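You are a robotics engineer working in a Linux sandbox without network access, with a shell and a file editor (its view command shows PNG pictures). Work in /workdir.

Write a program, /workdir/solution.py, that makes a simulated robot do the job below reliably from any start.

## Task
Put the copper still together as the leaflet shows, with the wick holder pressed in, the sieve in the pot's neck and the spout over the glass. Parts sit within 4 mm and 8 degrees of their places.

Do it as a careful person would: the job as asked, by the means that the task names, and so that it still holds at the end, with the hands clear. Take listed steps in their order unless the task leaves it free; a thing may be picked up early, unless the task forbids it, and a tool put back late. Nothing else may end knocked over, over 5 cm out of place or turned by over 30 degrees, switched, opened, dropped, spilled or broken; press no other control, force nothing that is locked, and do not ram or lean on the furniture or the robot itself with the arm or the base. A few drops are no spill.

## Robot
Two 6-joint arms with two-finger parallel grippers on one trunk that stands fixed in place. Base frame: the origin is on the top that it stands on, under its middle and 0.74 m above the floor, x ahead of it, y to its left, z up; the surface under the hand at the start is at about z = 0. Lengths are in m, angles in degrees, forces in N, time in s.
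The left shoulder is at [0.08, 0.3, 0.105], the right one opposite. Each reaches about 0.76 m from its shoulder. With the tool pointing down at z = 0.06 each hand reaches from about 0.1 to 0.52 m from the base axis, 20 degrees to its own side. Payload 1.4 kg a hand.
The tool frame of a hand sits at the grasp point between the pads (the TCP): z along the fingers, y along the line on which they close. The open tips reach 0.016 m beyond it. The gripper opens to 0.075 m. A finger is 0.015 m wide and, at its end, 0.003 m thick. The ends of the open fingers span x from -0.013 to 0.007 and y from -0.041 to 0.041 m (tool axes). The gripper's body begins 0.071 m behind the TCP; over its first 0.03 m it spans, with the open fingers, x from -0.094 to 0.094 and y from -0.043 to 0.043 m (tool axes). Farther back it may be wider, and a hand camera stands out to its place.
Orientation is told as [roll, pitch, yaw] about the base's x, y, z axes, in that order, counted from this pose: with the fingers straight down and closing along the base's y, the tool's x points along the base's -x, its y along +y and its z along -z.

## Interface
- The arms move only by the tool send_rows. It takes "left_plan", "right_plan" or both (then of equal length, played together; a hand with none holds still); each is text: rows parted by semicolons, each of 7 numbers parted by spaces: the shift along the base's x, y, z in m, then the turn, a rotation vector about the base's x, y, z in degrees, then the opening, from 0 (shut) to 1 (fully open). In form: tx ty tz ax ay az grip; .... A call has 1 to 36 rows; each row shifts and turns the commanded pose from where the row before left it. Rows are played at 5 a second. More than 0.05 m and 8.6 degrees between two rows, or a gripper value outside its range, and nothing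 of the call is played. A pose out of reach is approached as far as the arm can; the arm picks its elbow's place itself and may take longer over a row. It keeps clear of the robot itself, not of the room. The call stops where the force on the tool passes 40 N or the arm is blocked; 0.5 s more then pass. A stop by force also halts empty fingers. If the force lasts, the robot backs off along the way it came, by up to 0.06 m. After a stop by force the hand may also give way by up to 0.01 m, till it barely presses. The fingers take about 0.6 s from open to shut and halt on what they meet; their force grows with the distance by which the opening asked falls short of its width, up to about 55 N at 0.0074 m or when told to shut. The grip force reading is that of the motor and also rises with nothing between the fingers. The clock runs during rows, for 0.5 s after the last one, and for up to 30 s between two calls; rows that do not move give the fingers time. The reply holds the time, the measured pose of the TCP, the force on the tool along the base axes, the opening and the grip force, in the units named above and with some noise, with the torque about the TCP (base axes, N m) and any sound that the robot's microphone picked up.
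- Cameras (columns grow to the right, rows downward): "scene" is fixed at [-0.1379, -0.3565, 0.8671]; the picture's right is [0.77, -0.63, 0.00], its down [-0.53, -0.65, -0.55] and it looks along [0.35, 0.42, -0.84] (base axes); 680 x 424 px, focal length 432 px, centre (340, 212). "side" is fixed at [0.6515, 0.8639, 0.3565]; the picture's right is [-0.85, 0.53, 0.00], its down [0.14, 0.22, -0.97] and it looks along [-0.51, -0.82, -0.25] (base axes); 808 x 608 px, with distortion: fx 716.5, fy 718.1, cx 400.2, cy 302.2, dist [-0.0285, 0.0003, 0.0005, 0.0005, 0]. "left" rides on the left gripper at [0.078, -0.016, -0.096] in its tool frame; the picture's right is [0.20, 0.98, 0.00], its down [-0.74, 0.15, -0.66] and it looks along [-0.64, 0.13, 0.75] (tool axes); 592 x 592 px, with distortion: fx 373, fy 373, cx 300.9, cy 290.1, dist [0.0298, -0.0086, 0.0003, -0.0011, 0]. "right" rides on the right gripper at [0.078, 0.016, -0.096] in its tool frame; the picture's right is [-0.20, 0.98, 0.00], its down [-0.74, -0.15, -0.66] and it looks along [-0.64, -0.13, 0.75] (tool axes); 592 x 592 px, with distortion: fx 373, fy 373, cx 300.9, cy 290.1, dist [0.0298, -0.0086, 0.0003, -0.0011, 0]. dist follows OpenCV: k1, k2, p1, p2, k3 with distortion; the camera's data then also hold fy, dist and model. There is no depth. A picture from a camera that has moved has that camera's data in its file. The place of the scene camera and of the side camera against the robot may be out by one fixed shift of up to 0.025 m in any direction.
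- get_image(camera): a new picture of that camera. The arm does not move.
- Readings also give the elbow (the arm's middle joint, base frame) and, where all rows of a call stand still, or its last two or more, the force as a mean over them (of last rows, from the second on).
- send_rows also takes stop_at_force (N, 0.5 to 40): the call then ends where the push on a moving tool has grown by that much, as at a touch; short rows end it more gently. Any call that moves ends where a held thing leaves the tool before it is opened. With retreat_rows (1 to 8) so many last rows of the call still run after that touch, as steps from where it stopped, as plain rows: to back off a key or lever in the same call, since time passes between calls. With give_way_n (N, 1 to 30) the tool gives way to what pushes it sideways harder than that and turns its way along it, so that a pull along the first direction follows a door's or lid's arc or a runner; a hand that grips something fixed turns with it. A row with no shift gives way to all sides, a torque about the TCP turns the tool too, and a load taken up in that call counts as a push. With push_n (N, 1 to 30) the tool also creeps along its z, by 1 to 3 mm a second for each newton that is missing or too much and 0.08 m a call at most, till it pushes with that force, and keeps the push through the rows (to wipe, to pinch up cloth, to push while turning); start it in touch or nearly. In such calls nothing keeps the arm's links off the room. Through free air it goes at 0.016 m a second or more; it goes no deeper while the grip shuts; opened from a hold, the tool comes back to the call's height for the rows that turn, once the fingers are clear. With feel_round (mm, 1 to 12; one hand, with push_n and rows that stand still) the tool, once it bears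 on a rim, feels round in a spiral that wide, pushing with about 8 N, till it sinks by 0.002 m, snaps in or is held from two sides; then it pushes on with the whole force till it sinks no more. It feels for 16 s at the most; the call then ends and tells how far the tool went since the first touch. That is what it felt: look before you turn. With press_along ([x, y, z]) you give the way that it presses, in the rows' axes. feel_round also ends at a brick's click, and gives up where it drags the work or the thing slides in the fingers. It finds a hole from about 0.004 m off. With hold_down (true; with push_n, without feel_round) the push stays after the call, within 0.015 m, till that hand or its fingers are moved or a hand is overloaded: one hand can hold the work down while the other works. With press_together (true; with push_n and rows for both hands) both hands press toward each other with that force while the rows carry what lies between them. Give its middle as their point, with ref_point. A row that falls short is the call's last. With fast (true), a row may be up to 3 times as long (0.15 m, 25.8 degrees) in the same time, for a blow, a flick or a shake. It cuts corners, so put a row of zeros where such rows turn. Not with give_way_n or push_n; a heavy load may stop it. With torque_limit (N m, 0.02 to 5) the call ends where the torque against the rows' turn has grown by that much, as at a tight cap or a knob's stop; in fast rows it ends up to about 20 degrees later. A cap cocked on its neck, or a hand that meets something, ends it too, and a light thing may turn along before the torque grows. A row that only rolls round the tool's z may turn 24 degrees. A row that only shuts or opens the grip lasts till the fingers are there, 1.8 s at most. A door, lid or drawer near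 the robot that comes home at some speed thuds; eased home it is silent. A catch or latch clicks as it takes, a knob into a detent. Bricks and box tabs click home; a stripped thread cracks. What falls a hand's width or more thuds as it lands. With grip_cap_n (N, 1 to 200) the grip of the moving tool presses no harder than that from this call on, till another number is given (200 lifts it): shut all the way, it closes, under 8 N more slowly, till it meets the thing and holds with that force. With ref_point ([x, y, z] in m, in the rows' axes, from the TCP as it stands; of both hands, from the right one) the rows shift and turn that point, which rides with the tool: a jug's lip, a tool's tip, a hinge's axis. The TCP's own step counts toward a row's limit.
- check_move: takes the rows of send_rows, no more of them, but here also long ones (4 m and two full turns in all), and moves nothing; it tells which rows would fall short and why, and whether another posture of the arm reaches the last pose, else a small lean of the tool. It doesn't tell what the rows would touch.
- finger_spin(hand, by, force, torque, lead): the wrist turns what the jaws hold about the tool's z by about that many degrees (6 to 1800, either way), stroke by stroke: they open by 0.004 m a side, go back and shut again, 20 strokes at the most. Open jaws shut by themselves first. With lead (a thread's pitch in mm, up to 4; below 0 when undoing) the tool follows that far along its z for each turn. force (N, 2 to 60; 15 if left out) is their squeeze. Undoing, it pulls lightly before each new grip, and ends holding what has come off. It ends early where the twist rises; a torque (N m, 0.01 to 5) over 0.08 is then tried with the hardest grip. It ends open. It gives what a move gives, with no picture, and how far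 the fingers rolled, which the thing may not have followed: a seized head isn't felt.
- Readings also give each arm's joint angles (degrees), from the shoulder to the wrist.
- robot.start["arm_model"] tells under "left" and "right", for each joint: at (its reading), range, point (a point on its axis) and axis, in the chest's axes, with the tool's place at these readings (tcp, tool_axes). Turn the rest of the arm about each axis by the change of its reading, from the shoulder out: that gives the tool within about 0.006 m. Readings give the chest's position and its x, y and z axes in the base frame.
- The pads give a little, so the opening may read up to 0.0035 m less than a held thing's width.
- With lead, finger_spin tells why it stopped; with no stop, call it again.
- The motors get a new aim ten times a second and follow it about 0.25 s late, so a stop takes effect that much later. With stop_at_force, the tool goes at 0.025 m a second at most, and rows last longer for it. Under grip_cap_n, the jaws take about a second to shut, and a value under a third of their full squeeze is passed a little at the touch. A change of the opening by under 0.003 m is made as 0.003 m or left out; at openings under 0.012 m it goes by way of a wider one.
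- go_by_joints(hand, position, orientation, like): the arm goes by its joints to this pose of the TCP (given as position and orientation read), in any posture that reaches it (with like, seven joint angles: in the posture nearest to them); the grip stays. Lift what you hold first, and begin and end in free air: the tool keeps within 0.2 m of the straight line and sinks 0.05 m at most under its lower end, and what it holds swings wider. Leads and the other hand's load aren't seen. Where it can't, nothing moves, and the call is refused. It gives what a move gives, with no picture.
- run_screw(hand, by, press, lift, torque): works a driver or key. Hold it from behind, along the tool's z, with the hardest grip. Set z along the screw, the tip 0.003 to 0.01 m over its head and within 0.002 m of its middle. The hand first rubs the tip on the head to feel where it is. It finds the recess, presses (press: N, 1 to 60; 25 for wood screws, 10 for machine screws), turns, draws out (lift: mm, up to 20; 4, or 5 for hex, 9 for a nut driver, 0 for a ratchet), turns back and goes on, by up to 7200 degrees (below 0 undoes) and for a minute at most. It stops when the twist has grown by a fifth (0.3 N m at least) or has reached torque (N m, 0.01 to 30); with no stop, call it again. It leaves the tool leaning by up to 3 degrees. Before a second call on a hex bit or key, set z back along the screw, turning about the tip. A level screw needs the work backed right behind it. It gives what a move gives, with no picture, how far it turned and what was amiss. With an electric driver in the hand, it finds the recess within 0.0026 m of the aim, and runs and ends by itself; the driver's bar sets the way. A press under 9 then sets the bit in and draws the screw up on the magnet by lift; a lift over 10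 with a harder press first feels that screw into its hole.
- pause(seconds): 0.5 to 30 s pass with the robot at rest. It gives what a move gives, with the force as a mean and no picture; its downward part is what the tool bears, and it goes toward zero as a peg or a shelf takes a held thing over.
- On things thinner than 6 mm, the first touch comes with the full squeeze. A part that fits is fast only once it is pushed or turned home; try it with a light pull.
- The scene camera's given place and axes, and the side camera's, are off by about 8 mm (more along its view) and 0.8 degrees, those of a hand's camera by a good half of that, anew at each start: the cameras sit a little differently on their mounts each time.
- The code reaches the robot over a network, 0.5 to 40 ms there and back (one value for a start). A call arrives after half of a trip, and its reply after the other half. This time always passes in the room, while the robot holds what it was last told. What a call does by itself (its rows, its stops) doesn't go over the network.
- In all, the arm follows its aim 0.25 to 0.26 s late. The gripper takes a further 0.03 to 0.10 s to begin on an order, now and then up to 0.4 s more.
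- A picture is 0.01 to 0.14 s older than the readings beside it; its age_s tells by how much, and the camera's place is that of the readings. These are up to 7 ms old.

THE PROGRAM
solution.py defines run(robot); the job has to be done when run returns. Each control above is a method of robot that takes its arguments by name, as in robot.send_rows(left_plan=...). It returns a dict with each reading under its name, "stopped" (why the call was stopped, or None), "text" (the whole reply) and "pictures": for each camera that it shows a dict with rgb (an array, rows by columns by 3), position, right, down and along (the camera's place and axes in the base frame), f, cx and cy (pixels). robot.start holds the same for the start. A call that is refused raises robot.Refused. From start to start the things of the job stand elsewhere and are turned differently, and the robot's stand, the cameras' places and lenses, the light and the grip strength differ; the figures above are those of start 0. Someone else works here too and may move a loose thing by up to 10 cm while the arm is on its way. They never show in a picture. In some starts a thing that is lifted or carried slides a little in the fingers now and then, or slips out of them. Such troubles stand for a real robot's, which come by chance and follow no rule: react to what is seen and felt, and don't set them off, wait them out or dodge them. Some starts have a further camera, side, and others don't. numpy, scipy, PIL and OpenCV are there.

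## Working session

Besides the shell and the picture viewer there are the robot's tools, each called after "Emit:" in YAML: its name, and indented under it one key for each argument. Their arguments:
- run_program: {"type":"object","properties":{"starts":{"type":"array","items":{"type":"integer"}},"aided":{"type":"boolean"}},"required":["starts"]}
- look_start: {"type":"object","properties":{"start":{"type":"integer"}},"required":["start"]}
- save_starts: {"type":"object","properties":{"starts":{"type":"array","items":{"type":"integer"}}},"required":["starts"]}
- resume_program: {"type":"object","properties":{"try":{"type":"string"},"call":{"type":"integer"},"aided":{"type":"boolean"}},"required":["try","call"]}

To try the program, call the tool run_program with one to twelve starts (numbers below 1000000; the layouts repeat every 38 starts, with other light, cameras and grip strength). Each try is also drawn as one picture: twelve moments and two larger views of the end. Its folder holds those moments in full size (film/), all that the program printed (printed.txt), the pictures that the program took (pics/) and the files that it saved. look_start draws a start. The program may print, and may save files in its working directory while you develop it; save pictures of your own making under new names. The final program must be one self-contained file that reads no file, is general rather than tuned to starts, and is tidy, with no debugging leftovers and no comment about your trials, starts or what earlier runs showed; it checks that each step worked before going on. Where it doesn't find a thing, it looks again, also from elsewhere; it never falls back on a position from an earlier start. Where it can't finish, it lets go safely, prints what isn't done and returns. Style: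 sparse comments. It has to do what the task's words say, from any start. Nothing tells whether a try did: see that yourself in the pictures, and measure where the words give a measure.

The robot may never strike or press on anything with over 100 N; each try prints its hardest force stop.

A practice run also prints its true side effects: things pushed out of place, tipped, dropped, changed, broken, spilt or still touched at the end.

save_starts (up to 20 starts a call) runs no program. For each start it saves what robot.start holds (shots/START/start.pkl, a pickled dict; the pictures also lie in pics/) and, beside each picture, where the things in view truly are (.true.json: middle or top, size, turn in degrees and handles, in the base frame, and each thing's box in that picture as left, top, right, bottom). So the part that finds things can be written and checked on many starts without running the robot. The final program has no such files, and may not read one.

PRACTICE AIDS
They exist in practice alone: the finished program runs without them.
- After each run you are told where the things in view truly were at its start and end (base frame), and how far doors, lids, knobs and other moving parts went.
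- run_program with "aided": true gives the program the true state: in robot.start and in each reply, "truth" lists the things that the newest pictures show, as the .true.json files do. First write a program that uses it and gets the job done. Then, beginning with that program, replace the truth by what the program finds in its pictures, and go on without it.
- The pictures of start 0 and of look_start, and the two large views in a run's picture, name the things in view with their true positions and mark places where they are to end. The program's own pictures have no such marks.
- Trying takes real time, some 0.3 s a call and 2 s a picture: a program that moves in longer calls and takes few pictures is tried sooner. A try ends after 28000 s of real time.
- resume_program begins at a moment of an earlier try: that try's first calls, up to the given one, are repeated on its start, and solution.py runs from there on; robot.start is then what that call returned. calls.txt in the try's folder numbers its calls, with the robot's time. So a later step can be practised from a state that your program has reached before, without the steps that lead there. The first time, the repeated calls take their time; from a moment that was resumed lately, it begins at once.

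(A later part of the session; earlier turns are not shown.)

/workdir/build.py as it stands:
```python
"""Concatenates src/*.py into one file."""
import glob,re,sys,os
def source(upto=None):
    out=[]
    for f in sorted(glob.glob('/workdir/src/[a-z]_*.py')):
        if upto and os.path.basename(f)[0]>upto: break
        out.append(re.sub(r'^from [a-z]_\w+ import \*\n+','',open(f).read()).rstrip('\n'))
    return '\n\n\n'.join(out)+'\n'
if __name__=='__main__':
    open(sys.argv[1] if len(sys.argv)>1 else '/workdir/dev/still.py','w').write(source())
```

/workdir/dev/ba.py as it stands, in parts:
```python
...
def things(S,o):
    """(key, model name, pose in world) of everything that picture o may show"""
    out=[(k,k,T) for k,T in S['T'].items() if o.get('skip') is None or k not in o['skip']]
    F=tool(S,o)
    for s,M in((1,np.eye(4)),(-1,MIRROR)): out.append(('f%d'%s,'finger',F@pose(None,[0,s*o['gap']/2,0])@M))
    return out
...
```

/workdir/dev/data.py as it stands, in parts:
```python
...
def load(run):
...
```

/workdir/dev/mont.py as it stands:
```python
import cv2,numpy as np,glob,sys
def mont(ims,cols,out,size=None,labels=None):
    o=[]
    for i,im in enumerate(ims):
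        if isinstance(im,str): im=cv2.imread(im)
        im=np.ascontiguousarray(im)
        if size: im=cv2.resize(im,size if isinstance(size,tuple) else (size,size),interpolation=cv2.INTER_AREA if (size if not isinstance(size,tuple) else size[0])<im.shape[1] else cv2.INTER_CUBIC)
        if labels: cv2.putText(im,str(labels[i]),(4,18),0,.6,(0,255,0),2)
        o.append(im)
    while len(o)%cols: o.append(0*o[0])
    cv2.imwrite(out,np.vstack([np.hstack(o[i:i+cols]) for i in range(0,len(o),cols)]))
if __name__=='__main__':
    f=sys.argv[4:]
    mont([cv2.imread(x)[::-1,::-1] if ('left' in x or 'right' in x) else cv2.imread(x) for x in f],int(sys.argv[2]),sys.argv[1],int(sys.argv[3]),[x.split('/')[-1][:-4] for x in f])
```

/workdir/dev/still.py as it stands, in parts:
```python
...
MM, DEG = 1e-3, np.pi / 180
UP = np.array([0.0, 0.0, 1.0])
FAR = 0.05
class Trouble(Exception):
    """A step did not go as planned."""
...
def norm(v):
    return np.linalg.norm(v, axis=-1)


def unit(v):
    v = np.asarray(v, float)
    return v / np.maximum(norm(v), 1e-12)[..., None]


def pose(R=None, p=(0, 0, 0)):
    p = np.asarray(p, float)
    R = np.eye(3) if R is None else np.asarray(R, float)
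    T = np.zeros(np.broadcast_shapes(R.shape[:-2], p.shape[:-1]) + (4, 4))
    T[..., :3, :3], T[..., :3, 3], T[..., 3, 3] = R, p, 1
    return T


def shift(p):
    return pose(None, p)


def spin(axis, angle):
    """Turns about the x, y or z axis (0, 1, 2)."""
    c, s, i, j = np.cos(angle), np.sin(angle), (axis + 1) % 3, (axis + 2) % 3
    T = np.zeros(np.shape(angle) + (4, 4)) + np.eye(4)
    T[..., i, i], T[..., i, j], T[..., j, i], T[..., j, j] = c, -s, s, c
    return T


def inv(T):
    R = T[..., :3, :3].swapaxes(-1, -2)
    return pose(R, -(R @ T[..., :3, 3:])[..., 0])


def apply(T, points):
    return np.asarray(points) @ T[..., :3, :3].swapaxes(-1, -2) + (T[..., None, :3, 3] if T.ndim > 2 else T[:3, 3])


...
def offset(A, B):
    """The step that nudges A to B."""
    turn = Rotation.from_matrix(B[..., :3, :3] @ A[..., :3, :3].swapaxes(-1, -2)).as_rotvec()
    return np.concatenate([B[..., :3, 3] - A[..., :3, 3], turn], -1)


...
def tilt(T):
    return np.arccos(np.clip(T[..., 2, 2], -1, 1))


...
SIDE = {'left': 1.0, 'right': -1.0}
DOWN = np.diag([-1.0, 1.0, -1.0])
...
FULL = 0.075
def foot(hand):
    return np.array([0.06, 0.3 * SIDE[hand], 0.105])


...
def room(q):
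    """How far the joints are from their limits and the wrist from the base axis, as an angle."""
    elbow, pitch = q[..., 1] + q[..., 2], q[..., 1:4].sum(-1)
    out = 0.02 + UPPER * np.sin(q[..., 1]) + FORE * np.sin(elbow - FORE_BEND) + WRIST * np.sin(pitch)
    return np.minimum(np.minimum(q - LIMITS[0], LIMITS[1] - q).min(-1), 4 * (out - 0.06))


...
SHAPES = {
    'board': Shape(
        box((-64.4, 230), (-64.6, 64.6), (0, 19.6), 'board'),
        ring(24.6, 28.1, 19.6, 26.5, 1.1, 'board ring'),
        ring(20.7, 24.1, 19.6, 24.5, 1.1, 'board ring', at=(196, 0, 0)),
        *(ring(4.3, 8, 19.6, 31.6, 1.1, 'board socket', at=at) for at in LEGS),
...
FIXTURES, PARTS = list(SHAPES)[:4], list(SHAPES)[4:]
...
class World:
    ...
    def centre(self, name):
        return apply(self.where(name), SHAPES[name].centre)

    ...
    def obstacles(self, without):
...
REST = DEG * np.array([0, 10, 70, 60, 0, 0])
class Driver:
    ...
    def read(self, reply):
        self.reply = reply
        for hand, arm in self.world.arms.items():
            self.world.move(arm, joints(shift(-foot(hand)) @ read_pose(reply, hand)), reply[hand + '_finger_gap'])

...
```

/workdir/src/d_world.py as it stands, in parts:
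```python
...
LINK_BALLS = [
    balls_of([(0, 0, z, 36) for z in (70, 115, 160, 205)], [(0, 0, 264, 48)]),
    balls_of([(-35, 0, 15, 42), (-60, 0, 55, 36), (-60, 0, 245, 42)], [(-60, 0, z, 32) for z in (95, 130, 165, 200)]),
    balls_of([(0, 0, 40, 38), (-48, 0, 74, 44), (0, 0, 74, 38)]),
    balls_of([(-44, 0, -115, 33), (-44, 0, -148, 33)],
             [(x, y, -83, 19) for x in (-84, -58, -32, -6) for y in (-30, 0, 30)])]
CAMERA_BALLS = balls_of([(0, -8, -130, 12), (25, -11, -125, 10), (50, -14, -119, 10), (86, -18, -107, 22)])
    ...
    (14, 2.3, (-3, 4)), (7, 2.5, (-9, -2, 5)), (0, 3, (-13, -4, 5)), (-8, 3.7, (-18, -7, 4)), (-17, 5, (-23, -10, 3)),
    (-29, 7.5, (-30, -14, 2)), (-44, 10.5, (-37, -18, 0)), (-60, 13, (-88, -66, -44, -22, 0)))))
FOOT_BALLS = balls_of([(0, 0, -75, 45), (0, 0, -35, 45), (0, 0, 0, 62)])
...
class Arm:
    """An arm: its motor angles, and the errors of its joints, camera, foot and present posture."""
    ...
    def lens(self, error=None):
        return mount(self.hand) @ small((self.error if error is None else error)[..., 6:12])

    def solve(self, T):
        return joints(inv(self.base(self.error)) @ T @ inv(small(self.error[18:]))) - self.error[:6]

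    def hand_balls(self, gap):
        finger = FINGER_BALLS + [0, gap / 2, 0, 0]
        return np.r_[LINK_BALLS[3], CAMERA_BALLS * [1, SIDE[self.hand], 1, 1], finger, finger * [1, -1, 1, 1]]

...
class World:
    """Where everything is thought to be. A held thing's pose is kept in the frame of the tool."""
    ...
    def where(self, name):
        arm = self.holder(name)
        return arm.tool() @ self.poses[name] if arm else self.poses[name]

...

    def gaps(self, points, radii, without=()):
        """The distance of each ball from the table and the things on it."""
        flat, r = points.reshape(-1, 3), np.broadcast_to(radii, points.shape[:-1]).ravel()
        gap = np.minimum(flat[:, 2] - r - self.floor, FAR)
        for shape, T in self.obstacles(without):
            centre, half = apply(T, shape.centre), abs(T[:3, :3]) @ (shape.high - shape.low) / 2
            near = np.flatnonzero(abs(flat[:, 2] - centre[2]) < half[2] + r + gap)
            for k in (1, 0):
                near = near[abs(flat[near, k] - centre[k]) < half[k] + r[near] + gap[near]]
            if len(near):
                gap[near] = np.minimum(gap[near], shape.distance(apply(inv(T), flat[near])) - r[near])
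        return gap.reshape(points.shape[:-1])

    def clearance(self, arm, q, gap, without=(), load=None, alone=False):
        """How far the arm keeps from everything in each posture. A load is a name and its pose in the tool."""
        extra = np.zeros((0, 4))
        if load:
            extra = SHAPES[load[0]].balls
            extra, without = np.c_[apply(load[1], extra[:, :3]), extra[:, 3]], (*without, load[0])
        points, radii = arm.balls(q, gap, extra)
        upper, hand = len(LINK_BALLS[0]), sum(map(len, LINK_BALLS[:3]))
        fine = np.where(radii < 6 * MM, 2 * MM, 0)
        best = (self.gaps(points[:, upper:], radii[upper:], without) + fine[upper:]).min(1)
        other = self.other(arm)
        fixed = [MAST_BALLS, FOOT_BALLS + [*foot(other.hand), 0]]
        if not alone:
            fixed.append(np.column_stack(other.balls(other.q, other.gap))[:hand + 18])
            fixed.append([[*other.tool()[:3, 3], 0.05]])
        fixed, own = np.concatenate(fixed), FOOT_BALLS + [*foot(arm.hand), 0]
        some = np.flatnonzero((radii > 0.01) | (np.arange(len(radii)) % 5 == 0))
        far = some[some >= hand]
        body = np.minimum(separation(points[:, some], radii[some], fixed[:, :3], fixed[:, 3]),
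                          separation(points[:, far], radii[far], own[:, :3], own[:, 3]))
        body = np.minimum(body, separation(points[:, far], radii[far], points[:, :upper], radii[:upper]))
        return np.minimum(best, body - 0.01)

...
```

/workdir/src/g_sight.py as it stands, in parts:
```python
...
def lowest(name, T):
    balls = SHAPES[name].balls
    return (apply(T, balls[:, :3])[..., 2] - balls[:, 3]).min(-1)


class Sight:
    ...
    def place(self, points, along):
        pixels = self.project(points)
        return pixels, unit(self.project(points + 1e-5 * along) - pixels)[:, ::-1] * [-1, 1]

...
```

View /workdir/tmp/a.jpg

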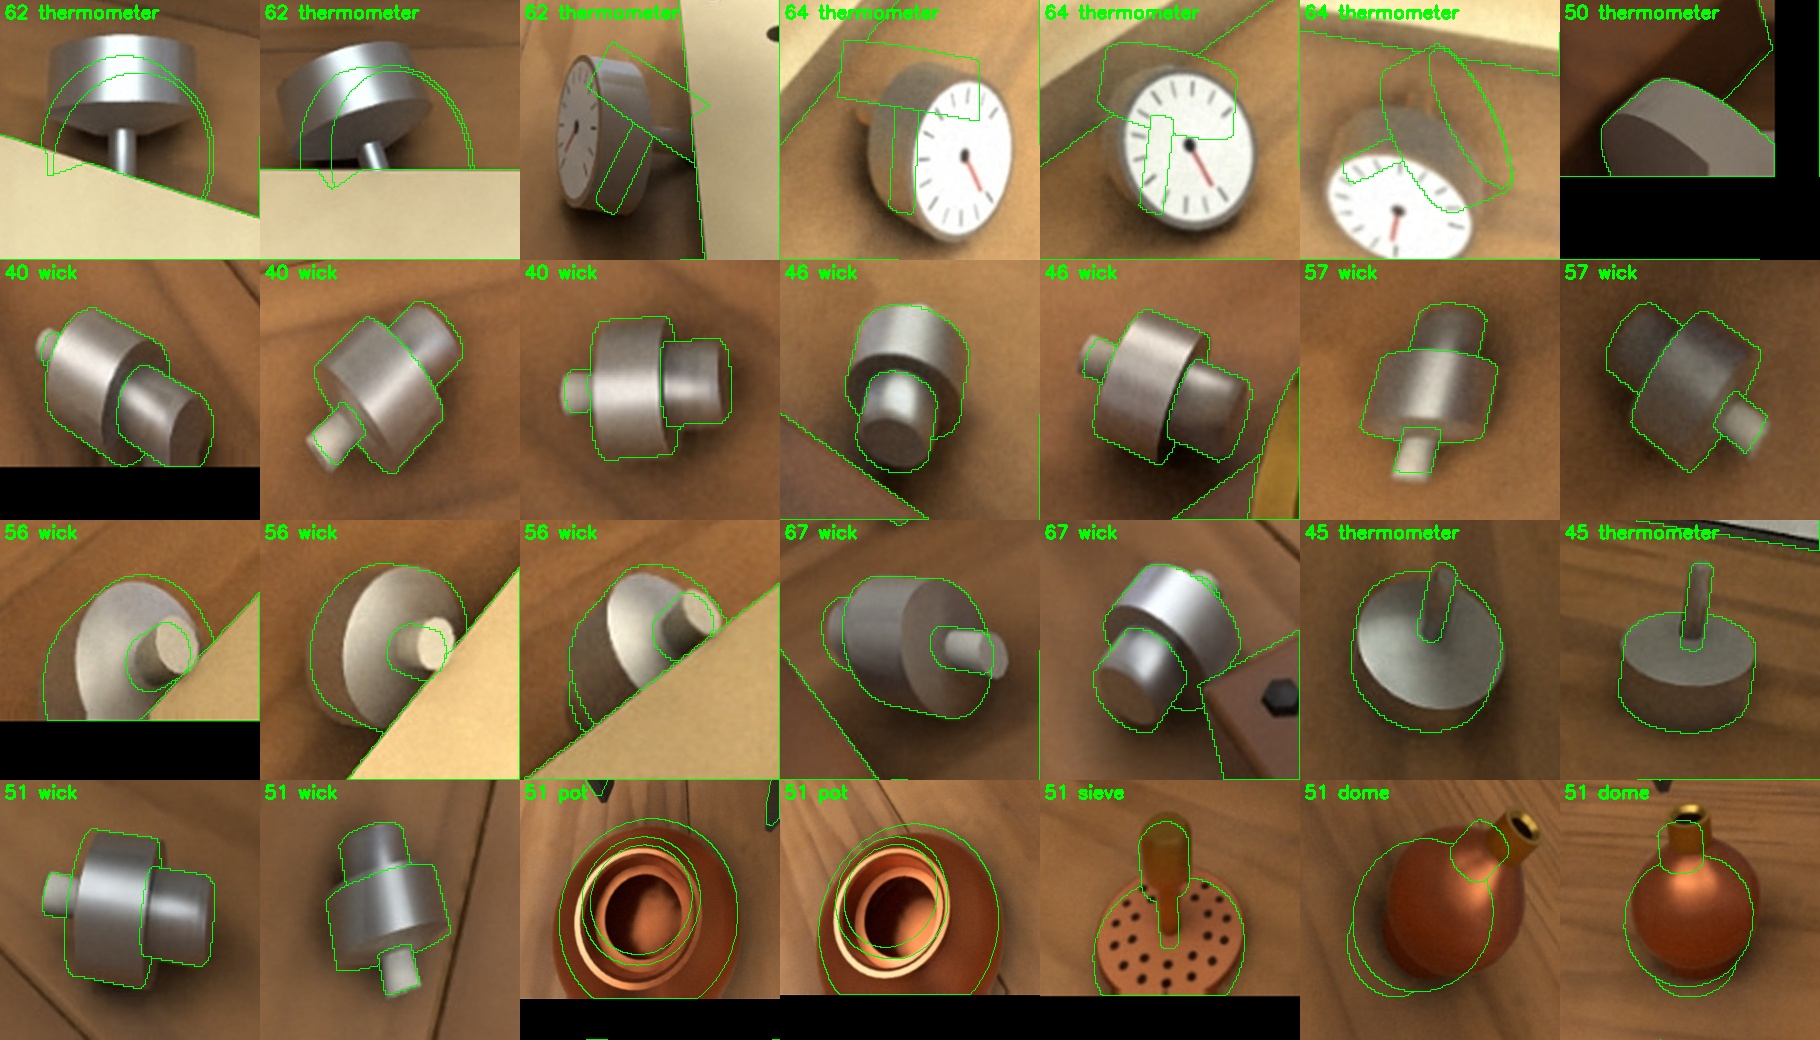

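```bash
cd /workdir/dev; python3 - <<'E'
import pickle,glob,numpy as np
L=pickle.load(open('layouts.pkl','rb'))
for t in L[0].values(): print(t['name'],t['size'])
q=[];out=[]
for f in sorted(glob.glob('../data/s[0-9]*.pkl')):
    D=pickle.load(open(f,'rb')); q+=[d['qa'] for d in D]
    if f[-6:-4] in('62','64','51'): continue
    out+=[d for d in D if d['qa']>.24]
print(len(q),np.percentile(q,[2,5,10,20,50,90]),len(out)); pickle.dump(out,open('../data/r1.pkl','wb'))
E
nohup python3 train.py ../data/w2.pkl 40 0.01 ../data/w1.pkl ../data/r1.pkl ../data/boot.pkl > ../tmp/train2.log 2>&1 &
```

```text
spirit burner [0.048, 0.048, 0.03]
iron trivet [0.095, 0.096, 0.068]
copper pot [0.097, 0.097, 0.09]
herb sieve [0.04, 0.04, 0.037]
copper column [0.047, 0.047, 0.057]
copper onion dome [0.06, 0.06, 0.074]
small glass [0.04, 0.04, 0.04]
copper cooling pail [0.1, 0.074, 0.09]
copper coil [0.056, 0.056, 0.122]
swan neck pipe [0.151, 0.021, 0.133]
round thermometer [0.03, 0.03, 0.031]
wick holder [0.022, 0.022, 0.028]
leaflet [0.42, 0.193, 0.265]
1545 [0.1014021  0.20321487 0.25556325 0.30588155 0.39535599 0.51037288] 1332
```

```bash
cd /workdir; python3 - <<'E'
import re
p='src/d_world.py'; s=open(p).read()
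s=s.replace("(-60, 13, (-88, -66, -44, -22, 0)))))","(-61, 13, (-50, -33, -16, 0)))))")
s=s.replace('''    def clearance(self, arm, q, gap, without=(), load=None, alone=False):
        """How far the arm keeps from everything in each posture. A load is a name and its pose in the tool."""''','''    def clearance(self, arm, q, gap, without=(), load=None, alone=False, tips=1.0):
        """How far the arm keeps from everything in each posture. A load is a name and its pose in the tool."""''')
s=s.replace('''        fine = np.where(radii < 6 * MM, 2 * MM, 0)
        best = (self.gaps(points[:, upper:], radii[upper:], without) + fine[upper:]).min(1)
''','''        best = (self.gaps(points[:, upper:], radii[upper:], without) * np.where(radii[upper:] < 6 * MM, tips, 1)).min(1)
''')
open(p,'w').write(s)
E
cat > src/h_plan.py <<'E'
from g_sight import *


# ---------------------------------------------------------------- where the parts belong

# What each part sits on, where on it, and how far it is let down into it (mm).
SEATS = {
    'burner': ('board', (0, 0, 19.6), 6.9),
    'wick': ('burner', (0, 0, 19.6), 10.4),
    'trivet': ('board', (0, 0, 19.6), 12),
    'pot': ('trivet', (0, 0, 60.2), 7.7),
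    'sieve': ('pot', (0, 0, 71), 18.7),
    'column': ('pot', (0, 0, 78.1), 11.6),
    'dome': ('column', (0, 0, 44.7), 11.8),
    'glass': ('board', (196, 0, 19.6), 4.9),
    'pail': ('board', (130, 0, 70), 13.6),
    'coil': ('pail', (0, 0, 2.5), 30.5),
    'pipe': ('dome', (0, 0, -19.2), 12),
    'thermometer': ('pipe', (0, 0, 113.7), 19),
}
FOLDS = {'trivet': 3, 'pail': 1, 'pipe': 1}


def heading(T):
    return np.arctan2(T[1, 0] - T[0, 1], T[0, 0] + T[1, 1])


def seat(world, name):
    base, at, _ = SEATS[name]
    p = apply(world.where(base), np.array(at) * MM)
    if name != 'pipe':
        return shift(p) @ spin(2, heading(world.where('board')))
    neck, cup = apply(world.where('dome'), [0, 0, 74 * MM]), apply(world.where('coil'), [0, 0, 122 * MM])
    way = unit((cup - neck) * [1, 1, 0])
    spare = (cup - neck) @ way - 130 * MM
    return shift(np.r_[neck[:2], p[2]] + 0.3 * spare * way) @ spin(2, np.arctan2(way[1], way[0]))


def headroom(name):
    """How far above its seat the part is clear of everything."""
    return (87.2 if name == 'coil' else SEATS[name][2]) * MM


def turned_like(name, T, model):
    """T turned about its axis to the model's heading, as far as the part's symmetry allows."""
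    angle = heading(inv(T) @ model)
    pitch = 2 * np.pi / FOLDS[name] if name in FOLDS else 1e-6
    return T @ spin(2, pitch * np.round(angle / pitch))


def unrolled(name, T):
    if name in FOLDS:
        return T
    return pose((spin(2, np.arctan2(T[1, 2], T[0, 2])) @ spin(1, tilt(T)))[:3, :3], T[:3, 3])


# ---------------------------------------------------------------- grips

Zone = namedtuple('Zone', 'width spots cost frame wall turns', defaults=(0, np.eye(4), 0, (0,)))
Grips = namedtuple('Grips', 'frames widths depths costs')
PLAY, BACK, LIFT = 16 * MM, 45 * MM, 25 * MM


def on_arc(index):
    path = SHAPES['pipe'].solids[2].path
    way = path[index + 1] - path[index - 1]
    return shift(path[index]) @ spin(1, np.arctan2(way[0], way[2]))


# The jaws close across the z axis of a zone's frame, or across a wall round it.
# A spot is a height along that axis and how far beyond the TCP it is held (mm).
ZONES = {
    'burner': [Zone(47.8, [(14, 8), (15, 11), (10, 3)])],
    'wick': [Zone(22, [(16, 11), (19, 11), (18, 8)])],
    'trivet': [Zone(10.2, [(63, 3)], wall=42.8, turns=range(0, 120, 15)),
               Zone(7.2, [(35, 6)], 3, shift([0, 0.043, 0]), turns=range(0, 360, 30)),
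               *(Zone(9.8, [(0, 4)], 3, spin(2, a * DEG) @ shift([0.0428, 0, 0.063]) @ spin(0, np.pi / 2), turns=(0, 180))
                 for a in (0, 30, 60))],
    'pot': [Zone(48, [(81, 0), (83, 6), (80, 10)])],
    'sieve': [Zone(12.2, [(29, 4), (30, 9), (32, 11)]), Zone(39.6, [(1.2, 10)], 3)],
    'column': [Zone(47.8, [(42, 0), (44, 7), (30, 0)])],
    'dome': [Zone(19, [(67, 4), (68, 9)]), Zone(58.8, [(29, 2)], 2)],
    'glass': [Zone(39.8, [(27, 0), (29, 6), (20, 3)])],
    'pail': [Zone(3.9, [(82, 3)], wall=35.5, turns=range(0, 360, 15))],
    'coil': [Zone(18, [(108, 2), (108, 8)]), Zone(10, [(15, 6)], 2)],
    'pipe': [*(Zone(9.6, [(0, 2)], cost, on_arc(k), turns=range(0, 360, 30)) for k, cost in ((12, 0.5), (17, 0), (22, 0.2))),
             Zone(12.2, [(122, 4)], 1.5, turns=range(0, 360, 30))],
    'thermometer': [Zone(29.8, [(24.7, 3), (24.7, 8), (23, 11.5)])],
}
PAD = np.array([(x, 0, z) for z in np.arange(15.5, -35, -4)
                for x in np.linspace(0.71 * z - 16, 6.5, int(7 - z / 5))]) * MM


def opening(width):
    return min(width + PLAY, FULL)


@cache
def grips(name):
    """The tool's poses in the part's frame at which the hand fits round it."""
    shape, arm, found = SHAPES[name], Arm('left'), []
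    rolls = spin(2, np.arange(6) * np.pi / 3 if name == 'coil' else np.zeros(1))

    def distance(frames, points):
        points = apply(frames, points)
        return np.min([shape.distance(apply(T, points.reshape(-1, 3))) for T in rolls], 0).reshape(points.shape[:2])

    for zone in ZONES[name]:
        leans = np.arange(-180, 180, 15 if name == 'pipe' or (name in FOLDS and zone.cost) else 7.5)
        height, depth, side, turn, lean = np.array([(*spot, side, turn, lean) for spot in zone.spots for turn in zone.turns
                                                    for side in {zone.wall, -zone.wall} for lean in leans]).T
        frames = (zone.frame @ spin(2, turn * DEG) @ shift(np.c_[0 * side, side, height] * MM) @ spin(1, lean * DEG)
                  @ pose(DOWN) @ shift(-depth[:, None] * MM * UP))
        width, balls = zone.width * MM, arm.hand_balls(opening(zone.width * MM) + (6 * MM if zone.wall else 0))
        pads = PAD + [0, width / 2 + (3.5 if zone.wall else 0.8) * MM, 0]
        ok = np.ones(len(frames), bool)
        for back in (0, 0.012, 0.025):
            spare = distance(frames[ok] @ shift(-back * UP), balls[:, :3]) - balls[:, 3]
            ok[ok] = (spare > np.where(balls[:, 3] < 11 * MM, 4 * MM, 8 * MM)).all(1)
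        ok[ok] = distance(frames[ok], np.r_[pads, pads * [1, -1, 1]]).min(1) > 0
        v = apply(inv(frames @ arm.lens()), [[0, 0, 0]])[:, 0]
        unseen = np.clip(abs(v[:, 1] / np.maximum(v[:, 2], MM) + 0.2) - 0.4, 0, 0.6)
        cost = zone.cost + 0.5 * (depth / 11) ** 2 + unseen + (lean / (30 if zone.wall else 150)) ** 2
        found.append([frames[ok], np.full(ok.sum(), width), depth[ok] * MM, cost[ok]])
    return Grips(*map(np.concatenate, zip(*found)))


# ---------------------------------------------------------------- plans

Move = namedtuple('Move', 'arm width depth take leave lay_by')


def stations(arm, tools, lift):
    """The postures at the part, drawn back from it, and raised."""
    return arm.solve(np.array([tools, tools @ shift(-BACK * UP), shift(lift * UP) @ tools]))


class Place:
    """A pose of a part, and what it costs each arm to hold it there with each grip and turn."""

    def __init__(self, world, name, T, lift, choice):
        self.world, self.name, self.lift, self.choice = world, name, lift, choice
        count = FOLDS.get(name, 24)
        self.turned = T @ spin(2, np.arange(count) * 2 * np.pi / count)
        self.cost, self.checked = np.full((2, len(choice.frames), count), np.inf, np.float32), [False, False]
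        rows, balls = np.einsum('tj,gjk->gtk', self.turned[:, 2], choice.frames), np.r_[LINK_BALLS[3], CAMERA_BALLS]
        grip, turn = np.nonzero((rows[..., :3] @ balls[:, :3].T + rows[..., 3:] - balls[:, 3]).min(-1) > 0)
        tools = self.turned[turn] @ choice.frames[grip]
        for k, arm in enumerate(world.arms.values()):
            reach = norm(tools[:, :2, 3] - foot(arm.hand)[:2])
            near = reach < 0.76
            spare = room(stations(arm, tools[near], lift)).min(0)
            cost = 2 * np.maximum(1 - spare / (15 * DEG), 0) ** 2 + (reach[near] / 0.5) ** 2
            self.cost[k, grip[near], turn[near]] = np.where(spare > 2.5 * DEG, cost, np.inf)
        self.best = self.cost.min(2)

    def check(self, k):
        """Adds the cost of coming close to other things."""
        arm = list(self.world.arms.values())[k]
        for width in np.unique(self.choice.widths):
            grip, turn = np.nonzero(np.isfinite(self.cost[k]) & (self.choice.widths == width)[:, None])
            at, back, raised = stations(arm, self.turned[turn] @ self.choice.frames[grip], self.lift)
            spare = np.full(len(at), FAR)
            for q in (at, back, (at + back) / 2, raised):
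                for some in np.array_split(np.flatnonzero(spare > 4 * MM), len(at) // 300 + 1):
                    if len(some):
                        spare[some] = np.minimum(spare[some], self.world.clearance(
                            arm, q[some], opening(width), [self.name], alone=True, tips=2.5))
            self.cost[k, grip, turn] += np.where(spare > 4 * MM, 3 * np.maximum(1 - spare / 0.022, 0) ** 2, np.inf)
        self.best, self.checked[k] = self.cost.min(2), True

    def tool(self, k, grip):
        return self.turned[self.cost[k, grip].argmin()] @ self.choice.frames[grip]


def lay_bys(world, name):
    """Poses on free parts of the table in which the part can be put down."""
    cells = np.mgrid[0.14:0.56:0.03, -0.6:0.61:0.03].reshape(2, -1).T
    ring = 0.03 * np.c_[np.cos(np.arange(8) * np.pi / 4), np.sin(np.arange(8) * np.pi / 4), np.zeros(8)]
    points = np.c_[cells, np.full(len(cells), 0.012)][:, None] + np.r_[0 * ring[:1], ring, 2 * ring]
    free = world.gaps(points, 0, [name], table=False)
    free = np.where(free[:, 0] < FAR, free[:, 0], np.minimum(free[:, 1:9].min(1) + 0.03, free[:, 9:].min(1) + 0.06))
    reach = np.sort([norm(cells - foot(hand)[:2]) for hand in SIDE], 0)
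    worth = 10 * free - 4 * abs(reach[0] - 0.35) - 3 * np.maximum(reach[1] - 0.45, 0)
    worth[(free < SHAPES[name].radius + 0.012) | (reach[0] < 0.17)] = -np.inf
    found = []
    for _ in range(12):
        if worth.max() == -np.inf:
            break
        cell = cells[worth.argmax()]
        worth[norm(cells - cell) < 0.085] = -np.inf
        for R in LAYS[name]:
            for yaw in np.arange(0, 360, 30 if name in FOLDS or abs(R[2, 2]) < 0.999 else 360):
                T = spin(2, yaw * DEG) @ R
                found.append(shift([*cell - apply(T, SHAPES[name].centre)[:2], -lowest(name, T)]) @ T)
    return found


def cheapest(places, in_hand, price):
    """The cheapest moves to places[0], each as (from, arm, grip, to), and their cost."""
    costs, legs, source, best = np.array([place.best for place in places]), [], None, ([], np.inf)
    for _ in range(4):
        down = (in_hand + costs).reshape(len(places), -1)
        legs.append((down.argmin(1), source))
        if down[0].min() < best[1]:
            moves, to = [], 0
            for how, origin in legs[::-1]:
                k, grip = divmod(how[to], costs.shape[2])
                moves.insert(0, (None if origin is None else origin[k, grip], k, grip, to))
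                to = moves[0][0]
            best = moves, down[0].min()
        up = down.min(1)[:, None, None] + costs + price
        up[0] = np.inf
        source, in_hand = up.argmin(0), up.min(0)
    return best


def plan(world, name, shunned=()):
    """The first move on the part's way to its seat, by way of the table if need be."""
    arms, holder, choice = list(world.arms.values()), world.holder(name), grips(name)
    price = choice.costs + 4
    for tried in shunned:
        price = price + 4 * (norm(offset(choice.frames, tried)[:, 3:]) < 20 * DEG)
    if holder:
        choice = Grips(*(np.r_[a, [b]] for a, b in zip(choice, (inv(world.poses[name]), holder.gap, 0, 0))))
        price, start = np.r_[price, np.inf], None
    else:
        start = Place(world, name, unrolled(name, world.where(name)), LIFT, choice)
    places = [Place(world, name, seat(world, name), headroom(name) + 0.015, choice)]
    for enough in (14, np.inf):
        while True:
            in_hand = np.full(places[0].best.shape, np.inf) if holder else start.best + price
            if holder:
                in_hand[arms.index(holder), -1] = 6
            moves, cost = cheapest(places, in_hand, price)
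            open_points = [(place, k) for i, k, _, j in moves for place in (start if i is None else places[i], places[j])
                           if place and not place.checked[k]]
            if not open_points:
                break
            open_points[0][0].check(open_points[0][1])
        if cost < enough:
            _, k, grip, to = moves[0]
            return Move(arms[k], choice.widths[grip], choice.depths[grip], start and start.tool(k, grip),
                        places[to].tool(k, grip), to > 0), cost, len(moves)
        if len(places) == 1:
            places += [Place(world, name, T, LIFT, choice) for T in lay_bys(world, name)]
    raise Trouble(f'no way to bring the {name} to its place')


LAYS = {name: [spin(1, angle * DEG) for angle in {'wick': (90,), 'coil': (90,), 'thermometer': (90,)}.get(name, (0,))]
        for name in PARTS}
LAYS['pipe'] = [spin(0, np.pi / 2), spin(0, -np.pi / 2)]
E
python3 - <<'E'
p='/workdir/src/d_world.py'; s=open(p).read()
s=s.replace('''    def gaps(self, points, radii, without=()):''','''    def gaps(self, points, radii, without=(), table=True):''')
s=s.replace('''        gap = np.minimum(flat[:, 2] - r - self.floor, FAR)''','''        gap = np.minimum(flat[:, 2] - r - (self.floor if table else -1), FAR)''')
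open(p,'w').write(s)
E
python3 build.py; cat > dev/tplan.py <<'E'
import os,sys; os.environ.setdefault('OPENBLAS_NUM_THREADS','1')
from truth import *
import pickle,time
def world_of(k):
    L=pickle.load(open(f'/workdir/data/fit{k}.pkl','rb')); w=World(); w.floor=0; w.poses=dict(L[0]['poses'])
    for a in w.arms.values(): a.q=REST
    return w
if __name__=='__main__':
  t=time.time(); print({n:len(grips(n).frames) for n in PARTS},time.time()-t)
  for k in sys.argv[1:]:
    w=world_of(k); t=time.time(); out=[]
    for n in PARTS:
        try:
            m,c,legs=plan(w,n); G=inv(w.where(n))@m.take
            out.append(f"{n[:4]}:{m.arm.hand[0]}{np.arctan2(G[2,0],-G[2,2])/DEG:.0f}/{c:.0f}"+'*'*(legs-1))
        except Trouble as e: out.append(n+':FAIL')
        w.poses[n]=seat(w,n)
    print(int(k)%38,' '.join(out),'%.0fs'%(time.time()-t),flush=True)
E
cd dev; python3 tplan.py 38 39 40 41 42 45
```

```text
{'burner': 144, 'wick': 144, 'trivet': 284, 'pot': 57, 'sieve': 140, 'column': 144, 'dome': 83, 'glass': 144, 'pail': 144, 'coil': 34, 'pipe': 290, 'thermometer': 144} 0.3567378520965576
0 burn:l-22/6 wick:r-90/14* triv:l-7/5 pot:l-22/5 siev:l-30/6 colu:l-30/5 dome:l-60/5 glas:r23/5 pail:r-30/6 coil:l-75/7 pipe:r-67/6 ther:l-45/7 5s
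1 burn:l0/6 wick:r53/8 triv:l-23/6 pot:l-23/5 siev:l-30/6 colu:l-30/5 dome:r-60/6 glas:r23/5 pail:r-23/6 coil:l-97/11 pipe:r-67/6 ther:l-45/7 1s
2 burner:FAIL wick:FAIL triv:l-7/5 pot:l-37/11* siev:l-8/14* colu:l-0/14* dome:l-38/13* glas:l-0/5 pail:r-22/8 coil:r68/13* pipe:r-58/6 ther:r-52/14* 8s
3 burn:r-7/6 wick:r98/13* triv:l-7/5 pot:l-23/5 siev:l-30/6 colu:l-30/5 dome:l-60/5 glas:r-45/6 pail:r-22/5 coil:r-75/6 pipe:r-52/5 ther:r45/14* 5s
4 burn:l0/6 wick:FAIL triv:l-7/5 pot:l-23/5 siev:l-30/6 colu:l-30/5 dome:l-60/5 glas:r-0/5 pail:r-22/5 coil:r-75/7 pipe:r-52/5 ther:l-45/6 2s
7 burn:l0/5 wick:FAIL triv:l-7/4 pot:l-22/5 siev:l-30/6 colu:l-30/5 dome:l-60/5 glas:r-15/6 pail:l-23/6 coil:r-75/6 pipe:r-67/6 thermometer:FAIL 2s
```

```bash
cd /workdir/dev; cat > t2.py <<'E'
from tplan import *
np.set_printoptions(precision=2,suppress=True,linewidth=220)
def leans(n,P,k):
    G=grips(n).frames; l=np.round(np.arctan2(G[:,2,0],-G[:,2,2])/DEG).astype(int); ok=np.isfinite(P.best[k]); 
    return {int(a):round(float(P.best[k][l==a].min()),1) for a in np.unique(l[ok])}
def diag(k,n):
    w=world_of(k)
    for m in PARTS[:PARTS.index(n)]: w.poses[m]=seat(w,m)
    print(k%38,n,w.centre(n),seat(w,n)[:3,3])
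    for tag,T,lift in(('start',unrolled(n,w.where(n)),LIFT),('goal',seat(w,n),headroom(n)+.015)):
        P=Place(w,n,T,lift,grips(n))
        for a in (0,1):
            x=leans(n,P,a); P.check(a); print(' ',tag,a,(min(x),max(x)) if x else None,leans(n,P,a))
if __name__=='__main__':
    for a in sys.argv[1:]: diag(int(a.split(',')[0]),a.split(',')[1])
    for n in('coil','pail','pot','dome'): G=grips(n).frames; print(n,np.unique(np.round(np.arctan2(np.hypot(G[:,2,0],G[:,2,1]) if n=='pail' else G[:,2,0],-G[:,2,2])/DEG),return_counts=True))
E
python3 t2.py 40,burner 42,wick 45,wick 45,thermometer 39,coil
```

```text
2 burner [0.04 0.16 0.01] [0.18 0.28 0.02]
  start 0 (-45, 45) {-15: 1.6, -7: 0.6, 0: 0.2, 7: 0.8, 15: 1.8, 23: 1.6, 30: 1.8}
  start 1 (-45, 45) {-38: 1.7, -30: 1.2, -23: 2.5, -7: 3.2, 0: 2.9}
  goal 0 (-38, 52) {}
  goal 1 (-52, -38) {}
4 wick [ 0.37 -0.16  0.01] [0.28 0.07 0.04]
  start 0 (-142, -112) {}
  start 1 (-135, 128) {}
  goal 0 (-68, 60) {-60: 0.6, -52: 0.6, -45: 0.6, -38: 0.5, -30: 0.5, -23: 0.5, -15: 0.5, -7: 0.4, 0: 0.4, 7: 0.4, 15: 0.4, 23: 0.5, 30: 0.5, 38: 0.5, 45: 0.5, 52: 1.0, 60: 1.7}
  goal 1 (-68, 60) {-60: 0.9, -52: 0.9, -45: 0.9, -38: 0.9, -30: 0.9, -23: 0.8, -15: 0.8, -7: 1.4, 0: 1.9, 7: 1.4, 15: 1.0, 23: 0.9, 30: 1.6, 38: 2.3, 45: 2.8}
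7 wick [ 0.52 -0.17  0.01] [0.33 0.22 0.04]
  start 0 (45, 45) {}
  start 1 (-112, 120) {}
  goal 0 (-68, 60) {-60: 0.5, -52: 0.5, -45: 0.5, -38: 0.4, -30: 0.4, -23: 0.4, -15: 0.4, -7: 0.4, 0: 0.3, 7: 0.4, 15: 0.4, 23: 0.4, 30: 0.4, 38: 0.4, 45: 0.4, 52: 1.2, 60: 1.5}
  goal 1 (-68, -38) {-60: 1.6, -52: 1.5, -45: 1.6, -38: 2.6}
7 thermometer [0.46 0.   0.02] [0.33 0.22 0.3 ]
  start 0 (-172, 165) {-172: 3.1, -165: 2.4, -158: 2.5, -150: 2.9, 150: 2.9}
  start 1 (-172, 165) {-172: 3.8, 150: 2.9, 158: 2.7, 165: 3.7}
  goal 0 (-105, -45) {-105: 0.9, -98: 0.9, -90: 0.8, -82: 0.7, -75: 0.3, -68: 0.3, -60: 0.3, -52: 0.3, -45: 1.3}
  goal 1 (-120, -75) {-112: 2.6, -105: 1.5, -98: 1.4, -90: 1.7, -82: 1.5, -75: 2.1}
1 coil [ 0.23 -0.28  0.02] [ 0.33 -0.    0.07]
  start 0 (-112, 112) {-98: 3.4}
  start 1 (-90, 112) {}
  goal 0 (-98, 75) {-98: 2.3, -90: 1.2, -75: 0.6, -68: 0.6, 68: 2.3}
  goal 1 (-98, 75) {-98: 2.2, -90: 1.2, -75: 0.6, -68: 0.6, 52: 1.2, 60: 1.1, 68: 1.8}
coil (array([-180., -172., -165., -158., -150., -142., -135., -128., -120., -112., -105.,  -98.,  -90.,  -75.,  -68.,   30.,   52.,   60.,   68.,   75.,   82.,   90.,   98.,  105.,  112.,  120.,  128.,  135.,  142.,  150.,
        158.,  165.,  172.]), array([1, 1, 1, 1, 1, 1, 1, 1, 1, 1, 1, 1, 1, 1, 1, 1, 1, 1, 2, 1, 1, 1, 1, 1, 1, 1, 1, 1, 1, 1, 1, 1, 1]))
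pail (array([23., 30., 38.]), array([48, 48, 48]))
pot (array([-112., -105.,  -98.,  -90.,  -82.,  -75.,  -68.,  -60.,  -52.,  -45.,  -38.,  -30.,  -23.,  -15.,   -7.,    0.,    7.,   15.,   23.,   30.,   38.,   45.,   52.,   60.,   68.,   75.]), array([2, 3, 3, 3, 3, 3, 3, 2, 2, 2, 2, 2, 2, 2, 2, 2, 2, 2, 2, 2, 2, 2, 2, 2, 2, 1]))
dome (array([-180., -172., -165., -158., -150., -142., -135., -128., -120., -112., -105.,  -98.,  -90.,  -82.,  -75.,  -68.,  -60.,  -52.,  -45.,  -38.,  -30.,  -23.,  -15.,   -7.,    0.,    7.,   15.,   23.,   30.,   38.,
         45.,   52.,   60.,   68.,   75.,   82.,   90.,   98.,  105.,  112.,  120.,  128.,  135.,  142.,  150.,  158.,  165.,  172.]), array([1, 1, 1, 1, 1, 1, 1, 1, 2, 3, 3, 3, 3, 3, 3, 3, 3, 2, 2, 2, 2, 2, 2, 2, 2, 2, 2, 2, 2, 2, 2, 2, 2, 2, 2, 1, 1, 1, 1, 1, 1, 1, 1, 1, 1, 1, 1, 1]))
```

```bash
cd /workdir; python3 - <<'E'
p='/workdir/src/h_plan.py'; s=open(p).read()
s=s.replace("'coil': [Zone(18, [(108, 2), (108, 8)]), Zone(10, [(15, 6)], 2)],","'coil': [Zone(18, [(102.5, 8), (105, 10), (108, 4)]), Zone(50.6, [(62, -3)], 2)],")
s=s.replace("'pail': [Zone(3.9, [(82, 3)],","'pail': [Zone(3.9, [(83, 7)],")
s=s.replace("@ pose(DOWN) @ shift(-depth[:, None] * MM * UP))","@ pose(DOWN) @ shift(np.c_[4 * (side != 0), 0 * side, -depth] * MM))")
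open(p,'w').write(s)
E
python3 build.py; cd dev; cat > t3.py <<'E'
from t2 import *
def why(w,arm,q,gap,without):
    pts,r=arm.balls(q,gap); up=len(LINK_BALLS[0]); out=[((pts[up:,2]-r[up:])*np.where(r[up:]<.006,2.5,1),'table')]
    names=[n for n in w.poses if n not in without]+['plateL','plateR','beside','beside']
    for n,(s,T) in zip(names,w.obstacles(without)): out.append(((np.minimum(s.distance(apply(inv(T),pts[up:])),1)-r[up:])*np.where(r[up:]<.006,2.5,1),n))
    g,n=min(out,key=lambda o:o[0].min()); c=w.clearance(arm,q[None],gap,without,alone=True,tips=2.5)[0]
    return '%s ball%d(r%.0f) %.1f all %.1f'%(n,g.argmin()+up,r[g.argmin()+up]*1e3,g.min()*1e3,c*1e3)
def diag(k,n,tag):
    w=world_of(k)
    for m in PARTS[:PARTS.index(n)]: w.poses[m]=seat(w,m)
    T,lift=(unrolled(n,w.where(n)),LIFT) if tag=='s' else (seat(w,n),headroom(n)+.015)
    P=Place(w,n,T,lift,grips(n)); print(k%38,n,tag,T[:3,3],T[:3,2])
    for a,arm in enumerate(w.arms.values()):
        g,t=np.nonzero(np.isfinite(P.cost[a]))
        if not len(g): continue
        Q=stations(arm,P.turned[t]@P.choice.frames[g],lift); gap=opening(P.choice.widths[0])
        c=np.array([w.clearance(arm,q,gap,[n],alone=True,tips=2.5) for q in Q])
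        for i in np.argsort(-c.min(0))[:3]:
            G=P.choice.frames[g[i]]; s=c[:,i].argmin(); print('  ',arm.hand,'lean %.0f turn %d st %d'%(np.arctan2(G[2,0],-G[2,2])/DEG,t[i],s),why(w,arm,Q[s,i],gap,[n]),Q[s,i]/DEG)
if __name__=='__main__':
  for a in sys.argv[1:]: k,n,t=a.split(','); diag(int(k),n,t)
E
python3 t3.py 40,burner,g 42,wick,s 45,wick,s 45,thermometer,s 39,coil,s; python3 t2.py; cd ..; python3 dev/mont.py tmp/a.jpg 2 900 shots/2/pics/*scene.png shots/4/pics/*scene.png shots/7/pics/*scene.png shots/1/pics/*scene.png 2>&1 | tail -1; ls shots/2 shots/2/pics
```

```text
2 burner g [0.18 0.28 0.02] [0. 0. 1.]
   left lean 7 turn 1 st 0 board ball33(r2) 3.0 all 3.0 [-33.09 -19.93 140.93  64.59   5.01  41.7 ]
   left lean 30 turn 5 st 0 board ball58(r2) 1.5 all 1.5 [-13.41  11.37 124.32  74.29   0.81   1.41]
   left lean 15 turn 1 st 0 board ball18(r19) 1.5 all 1.5 [-37.69 -12.6  138.65  65.98   9.03  36.4 ]
   right lean -52 turn 14 st 2 board ball32(r22) -4.8 all -4.8 [ 69.64  46.21  64.68  29.34  37.63 -36.27]
   right lean -52 turn 14 st 0 board ball32(r22) -6.0 all -6.0 [ 69.85  47.7   67.76  24.66  37.5  -36.07]
   right lean -45 turn 14 st 2 board ball32(r22) -6.5 all -6.5 [ 71.3   51.99  50.1   44.46  32.07 -38.79]
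4 wick s [ 0.36 -0.14  0.01] [ 0.47 -0.88  0.01]
   left lean -120 turn 22 st 0 board ball32(r22) -19.0 all -19.0 [-45.68  54.52  56.04  43.1  -33.84  -0.11]
   left lean -120 turn 22 st 0 board ball32(r22) -19.0 all -19.0 [-45.77  55.44  54.33  43.84 -33.8   -0.21]
   left lean -128 turn 22 st 2 board ball32(r22) -20.5 all -20.5 [-45.51  45.56  69.54  29.65 -33.6   -4.95]
   right lean 90 turn 13 st 0 board ball19(r19) -0.8 all -0.8 [ 32.38   6.66 124.04  34.37  -1.69 -86.16]
   right lean -105 turn 0 st 0 board ball32(r22) -1.1 all -1.1 [ 25.    18.28 106.01  54.81 -15.62  86.64]
   right lean 82 turn 13 st 0 table ball34(r2) -1.2 all -1.2 [ 27.81   5.83 123.88  35.36   6.99 -90.58]
7 wick s [ 0.52 -0.18  0.01] [-0.5   0.87  0.03]
   left lean 45 turn 10 st 0 table ball58(r2) -14.7 all -14.7 [-51.37  58.81  55.01  16.82  14.09  28.35]
   left lean 45 turn 10 st 2 pipe ball25(r19) -14.9 all -14.9 [-51.32  56.64  53.37  20.63  14.05  28.38]
   left lean 45 turn 10 st 0 table ball58(r2) -19.3 all -19.3 [-51.26  58.99  55.1   16.54  14.01  28.42]
   right lean 112 turn 11 st 0 table ball57(r2) -0.5 all -0.5 [ 1.99 51.94 61.75 64.92 28.15 59.75]
   right lean 112 turn 11 st 0 table ball57(r2) -0.8 all -0.8 [ 1.68 52.41 60.89 65.47 28.16 59.39]
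   right lean 105 turn 11 st 0 pipe ball32(r22) -4.7 all -4.7 [ 3.62 46.74 68.24 58.93 21.45 63.2 ]
7 thermometer s [0.46 0.   0.03] [ 0. -0. -1.]
   left lean -172 turn 7 st 0 column ball13(r44) 6.5 all 7.5 [-43.77  50.2   58.39  69.42   7.24 105.34]
   left lean -165 turn 7 st 0 column ball13(r44) 6.5 all 6.9 [-46.31  48.5   63.8   64.33  14.63 103.1 ]
   left lean -158 turn 7 st 0 pail ball13(r44) 6.0 all 6.2 [-48.73  47.76  68.13  59.89  22.12 101.08]
   right lean 165 turn 20 st 0 table ball34(r2) 6.2 all 6.2 [37.33 52.91 51.09 61.98 -5.4  20.65]
   right lean 165 turn 19 st 0 table ball34(r2) 6.2 all 6.2 [37.23 52.43 52.03 60.62 -1.61  6.  ]
   right lean 165 turn 18 st 0 table ball34(r2) 6.2 all 6.2 [37.13 52.48 51.94 60.76  2.29 -8.6 ]
1 coil s [ 0.29 -0.28  0.03] [-1.   -0.05 -0.02]
   left lean -98 turn 4 st 0 sieve ball13(r44) 6.0 all 6.8 [-77.59  37.92 105.61 -22.42 -15.23  96.18]
   left lean -98 turn 2 st 0 table ball58(r2) -5.2 all -5.2 [-74.58  53.71  56.07  42.16 -12.57 101.95]
   left lean -90 turn 4 st 0 sieve ball13(r44) 6.0 all -5.3 [-80.67  38.39 105.86 -24.13  -5.11  94.46]
   right lean 98 turn 12 st 0 column ball13(r44) 6.5 all 9.0 [  5.13  -1.75 132.09  55.85   0.27   2.45]
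   right lean 105 turn 12 st 0 strip ball65(r4) 5.0 all 5.0 [  4.94   5.8  127.06  60.83   0.54   2.2 ]
   right lean 112 turn 12 st 0 strip ball65(r4) 4.5 all 4.5 [  4.78  13.12 122.17  65.89   0.76   1.96]
coil (array([-158., -150., -142., -135., -128., -120., -112., -105.,  -98.,  -90.,  -82.,  -75.,  -68.,  -60.,  -52.,  -45.,  -38.,   23.,   30.,   38.,   45.,   52.,   60.,   68.,   75.,   82.,   90.,   98.,  105.,  112.,
        120.,  128.,  135.,  142.]), array([1, 1, 1, 1, 1, 1, 1, 1, 2, 2, 2, 1, 1, 1, 1, 1, 1, 1, 1, 2, 2, 2, 2, 1, 1, 1, 1, 1, 1, 1, 1, 1, 1, 1]))
pail (array([ 0.,  7., 15., 23.]), array([48, 96, 96, 48]))
pot (array([-112., -105.,  -98.,  -90.,  -82.,  -75.,  -68.,  -60.,  -52.,  -45.,  -38.,  -30.,  -23.,  -15.,   -7.,    0.,    7.,   15.,   23.,   30.,   38.,   45.,   52.,   60.,   68.,   75.]), array([2, 3, 3, 3, 3, 3, 3, 2, 2, 2, 2, 2, 2, 2, 2, 2, 2, 2, 2, 2, 2, 2, 2, 2, 2, 1]))
dome (array([-180., -172., -165., -158., -150., -142., -135., -128., -120., -112., -105.,  -98.,  -90.,  -82.,  -75.,  -68.,  -60.,  -52.,  -45.,  -38.,  -30.,  -23.,  -15.,   -7.,    0.,    7.,   15.,   23.,   30.,   38.,
         45.,   52.,   60.,   68.,   75.,   82.,   90.,   98.,  105.,  112.,  120.,  128.,  135.,  142.,  150.,  158.,  165.,  172.]), array([1, 1, 1, 1, 1, 1, 1, 1, 2, 3, 3, 3, 3, 3, 3, 3, 3, 2, 2, 2, 2, 2, 2, 2, 2, 2, 2, 2, 2, 2, 2, 2, 2, 2, 2, 1, 1, 1, 1, 1, 1, 1, 1, 1, 1, 1, 1, 1]))
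shots/2:
pics
start.pkl

shots/2/pics:
000_left.json
000_left.png
000_left.true.json
000_right.json
000_right.png
000_right.true.json
000_scene.json
000_scene.png
000_scene.true.json
000_side.json
000_side.png
000_side.true.json
```

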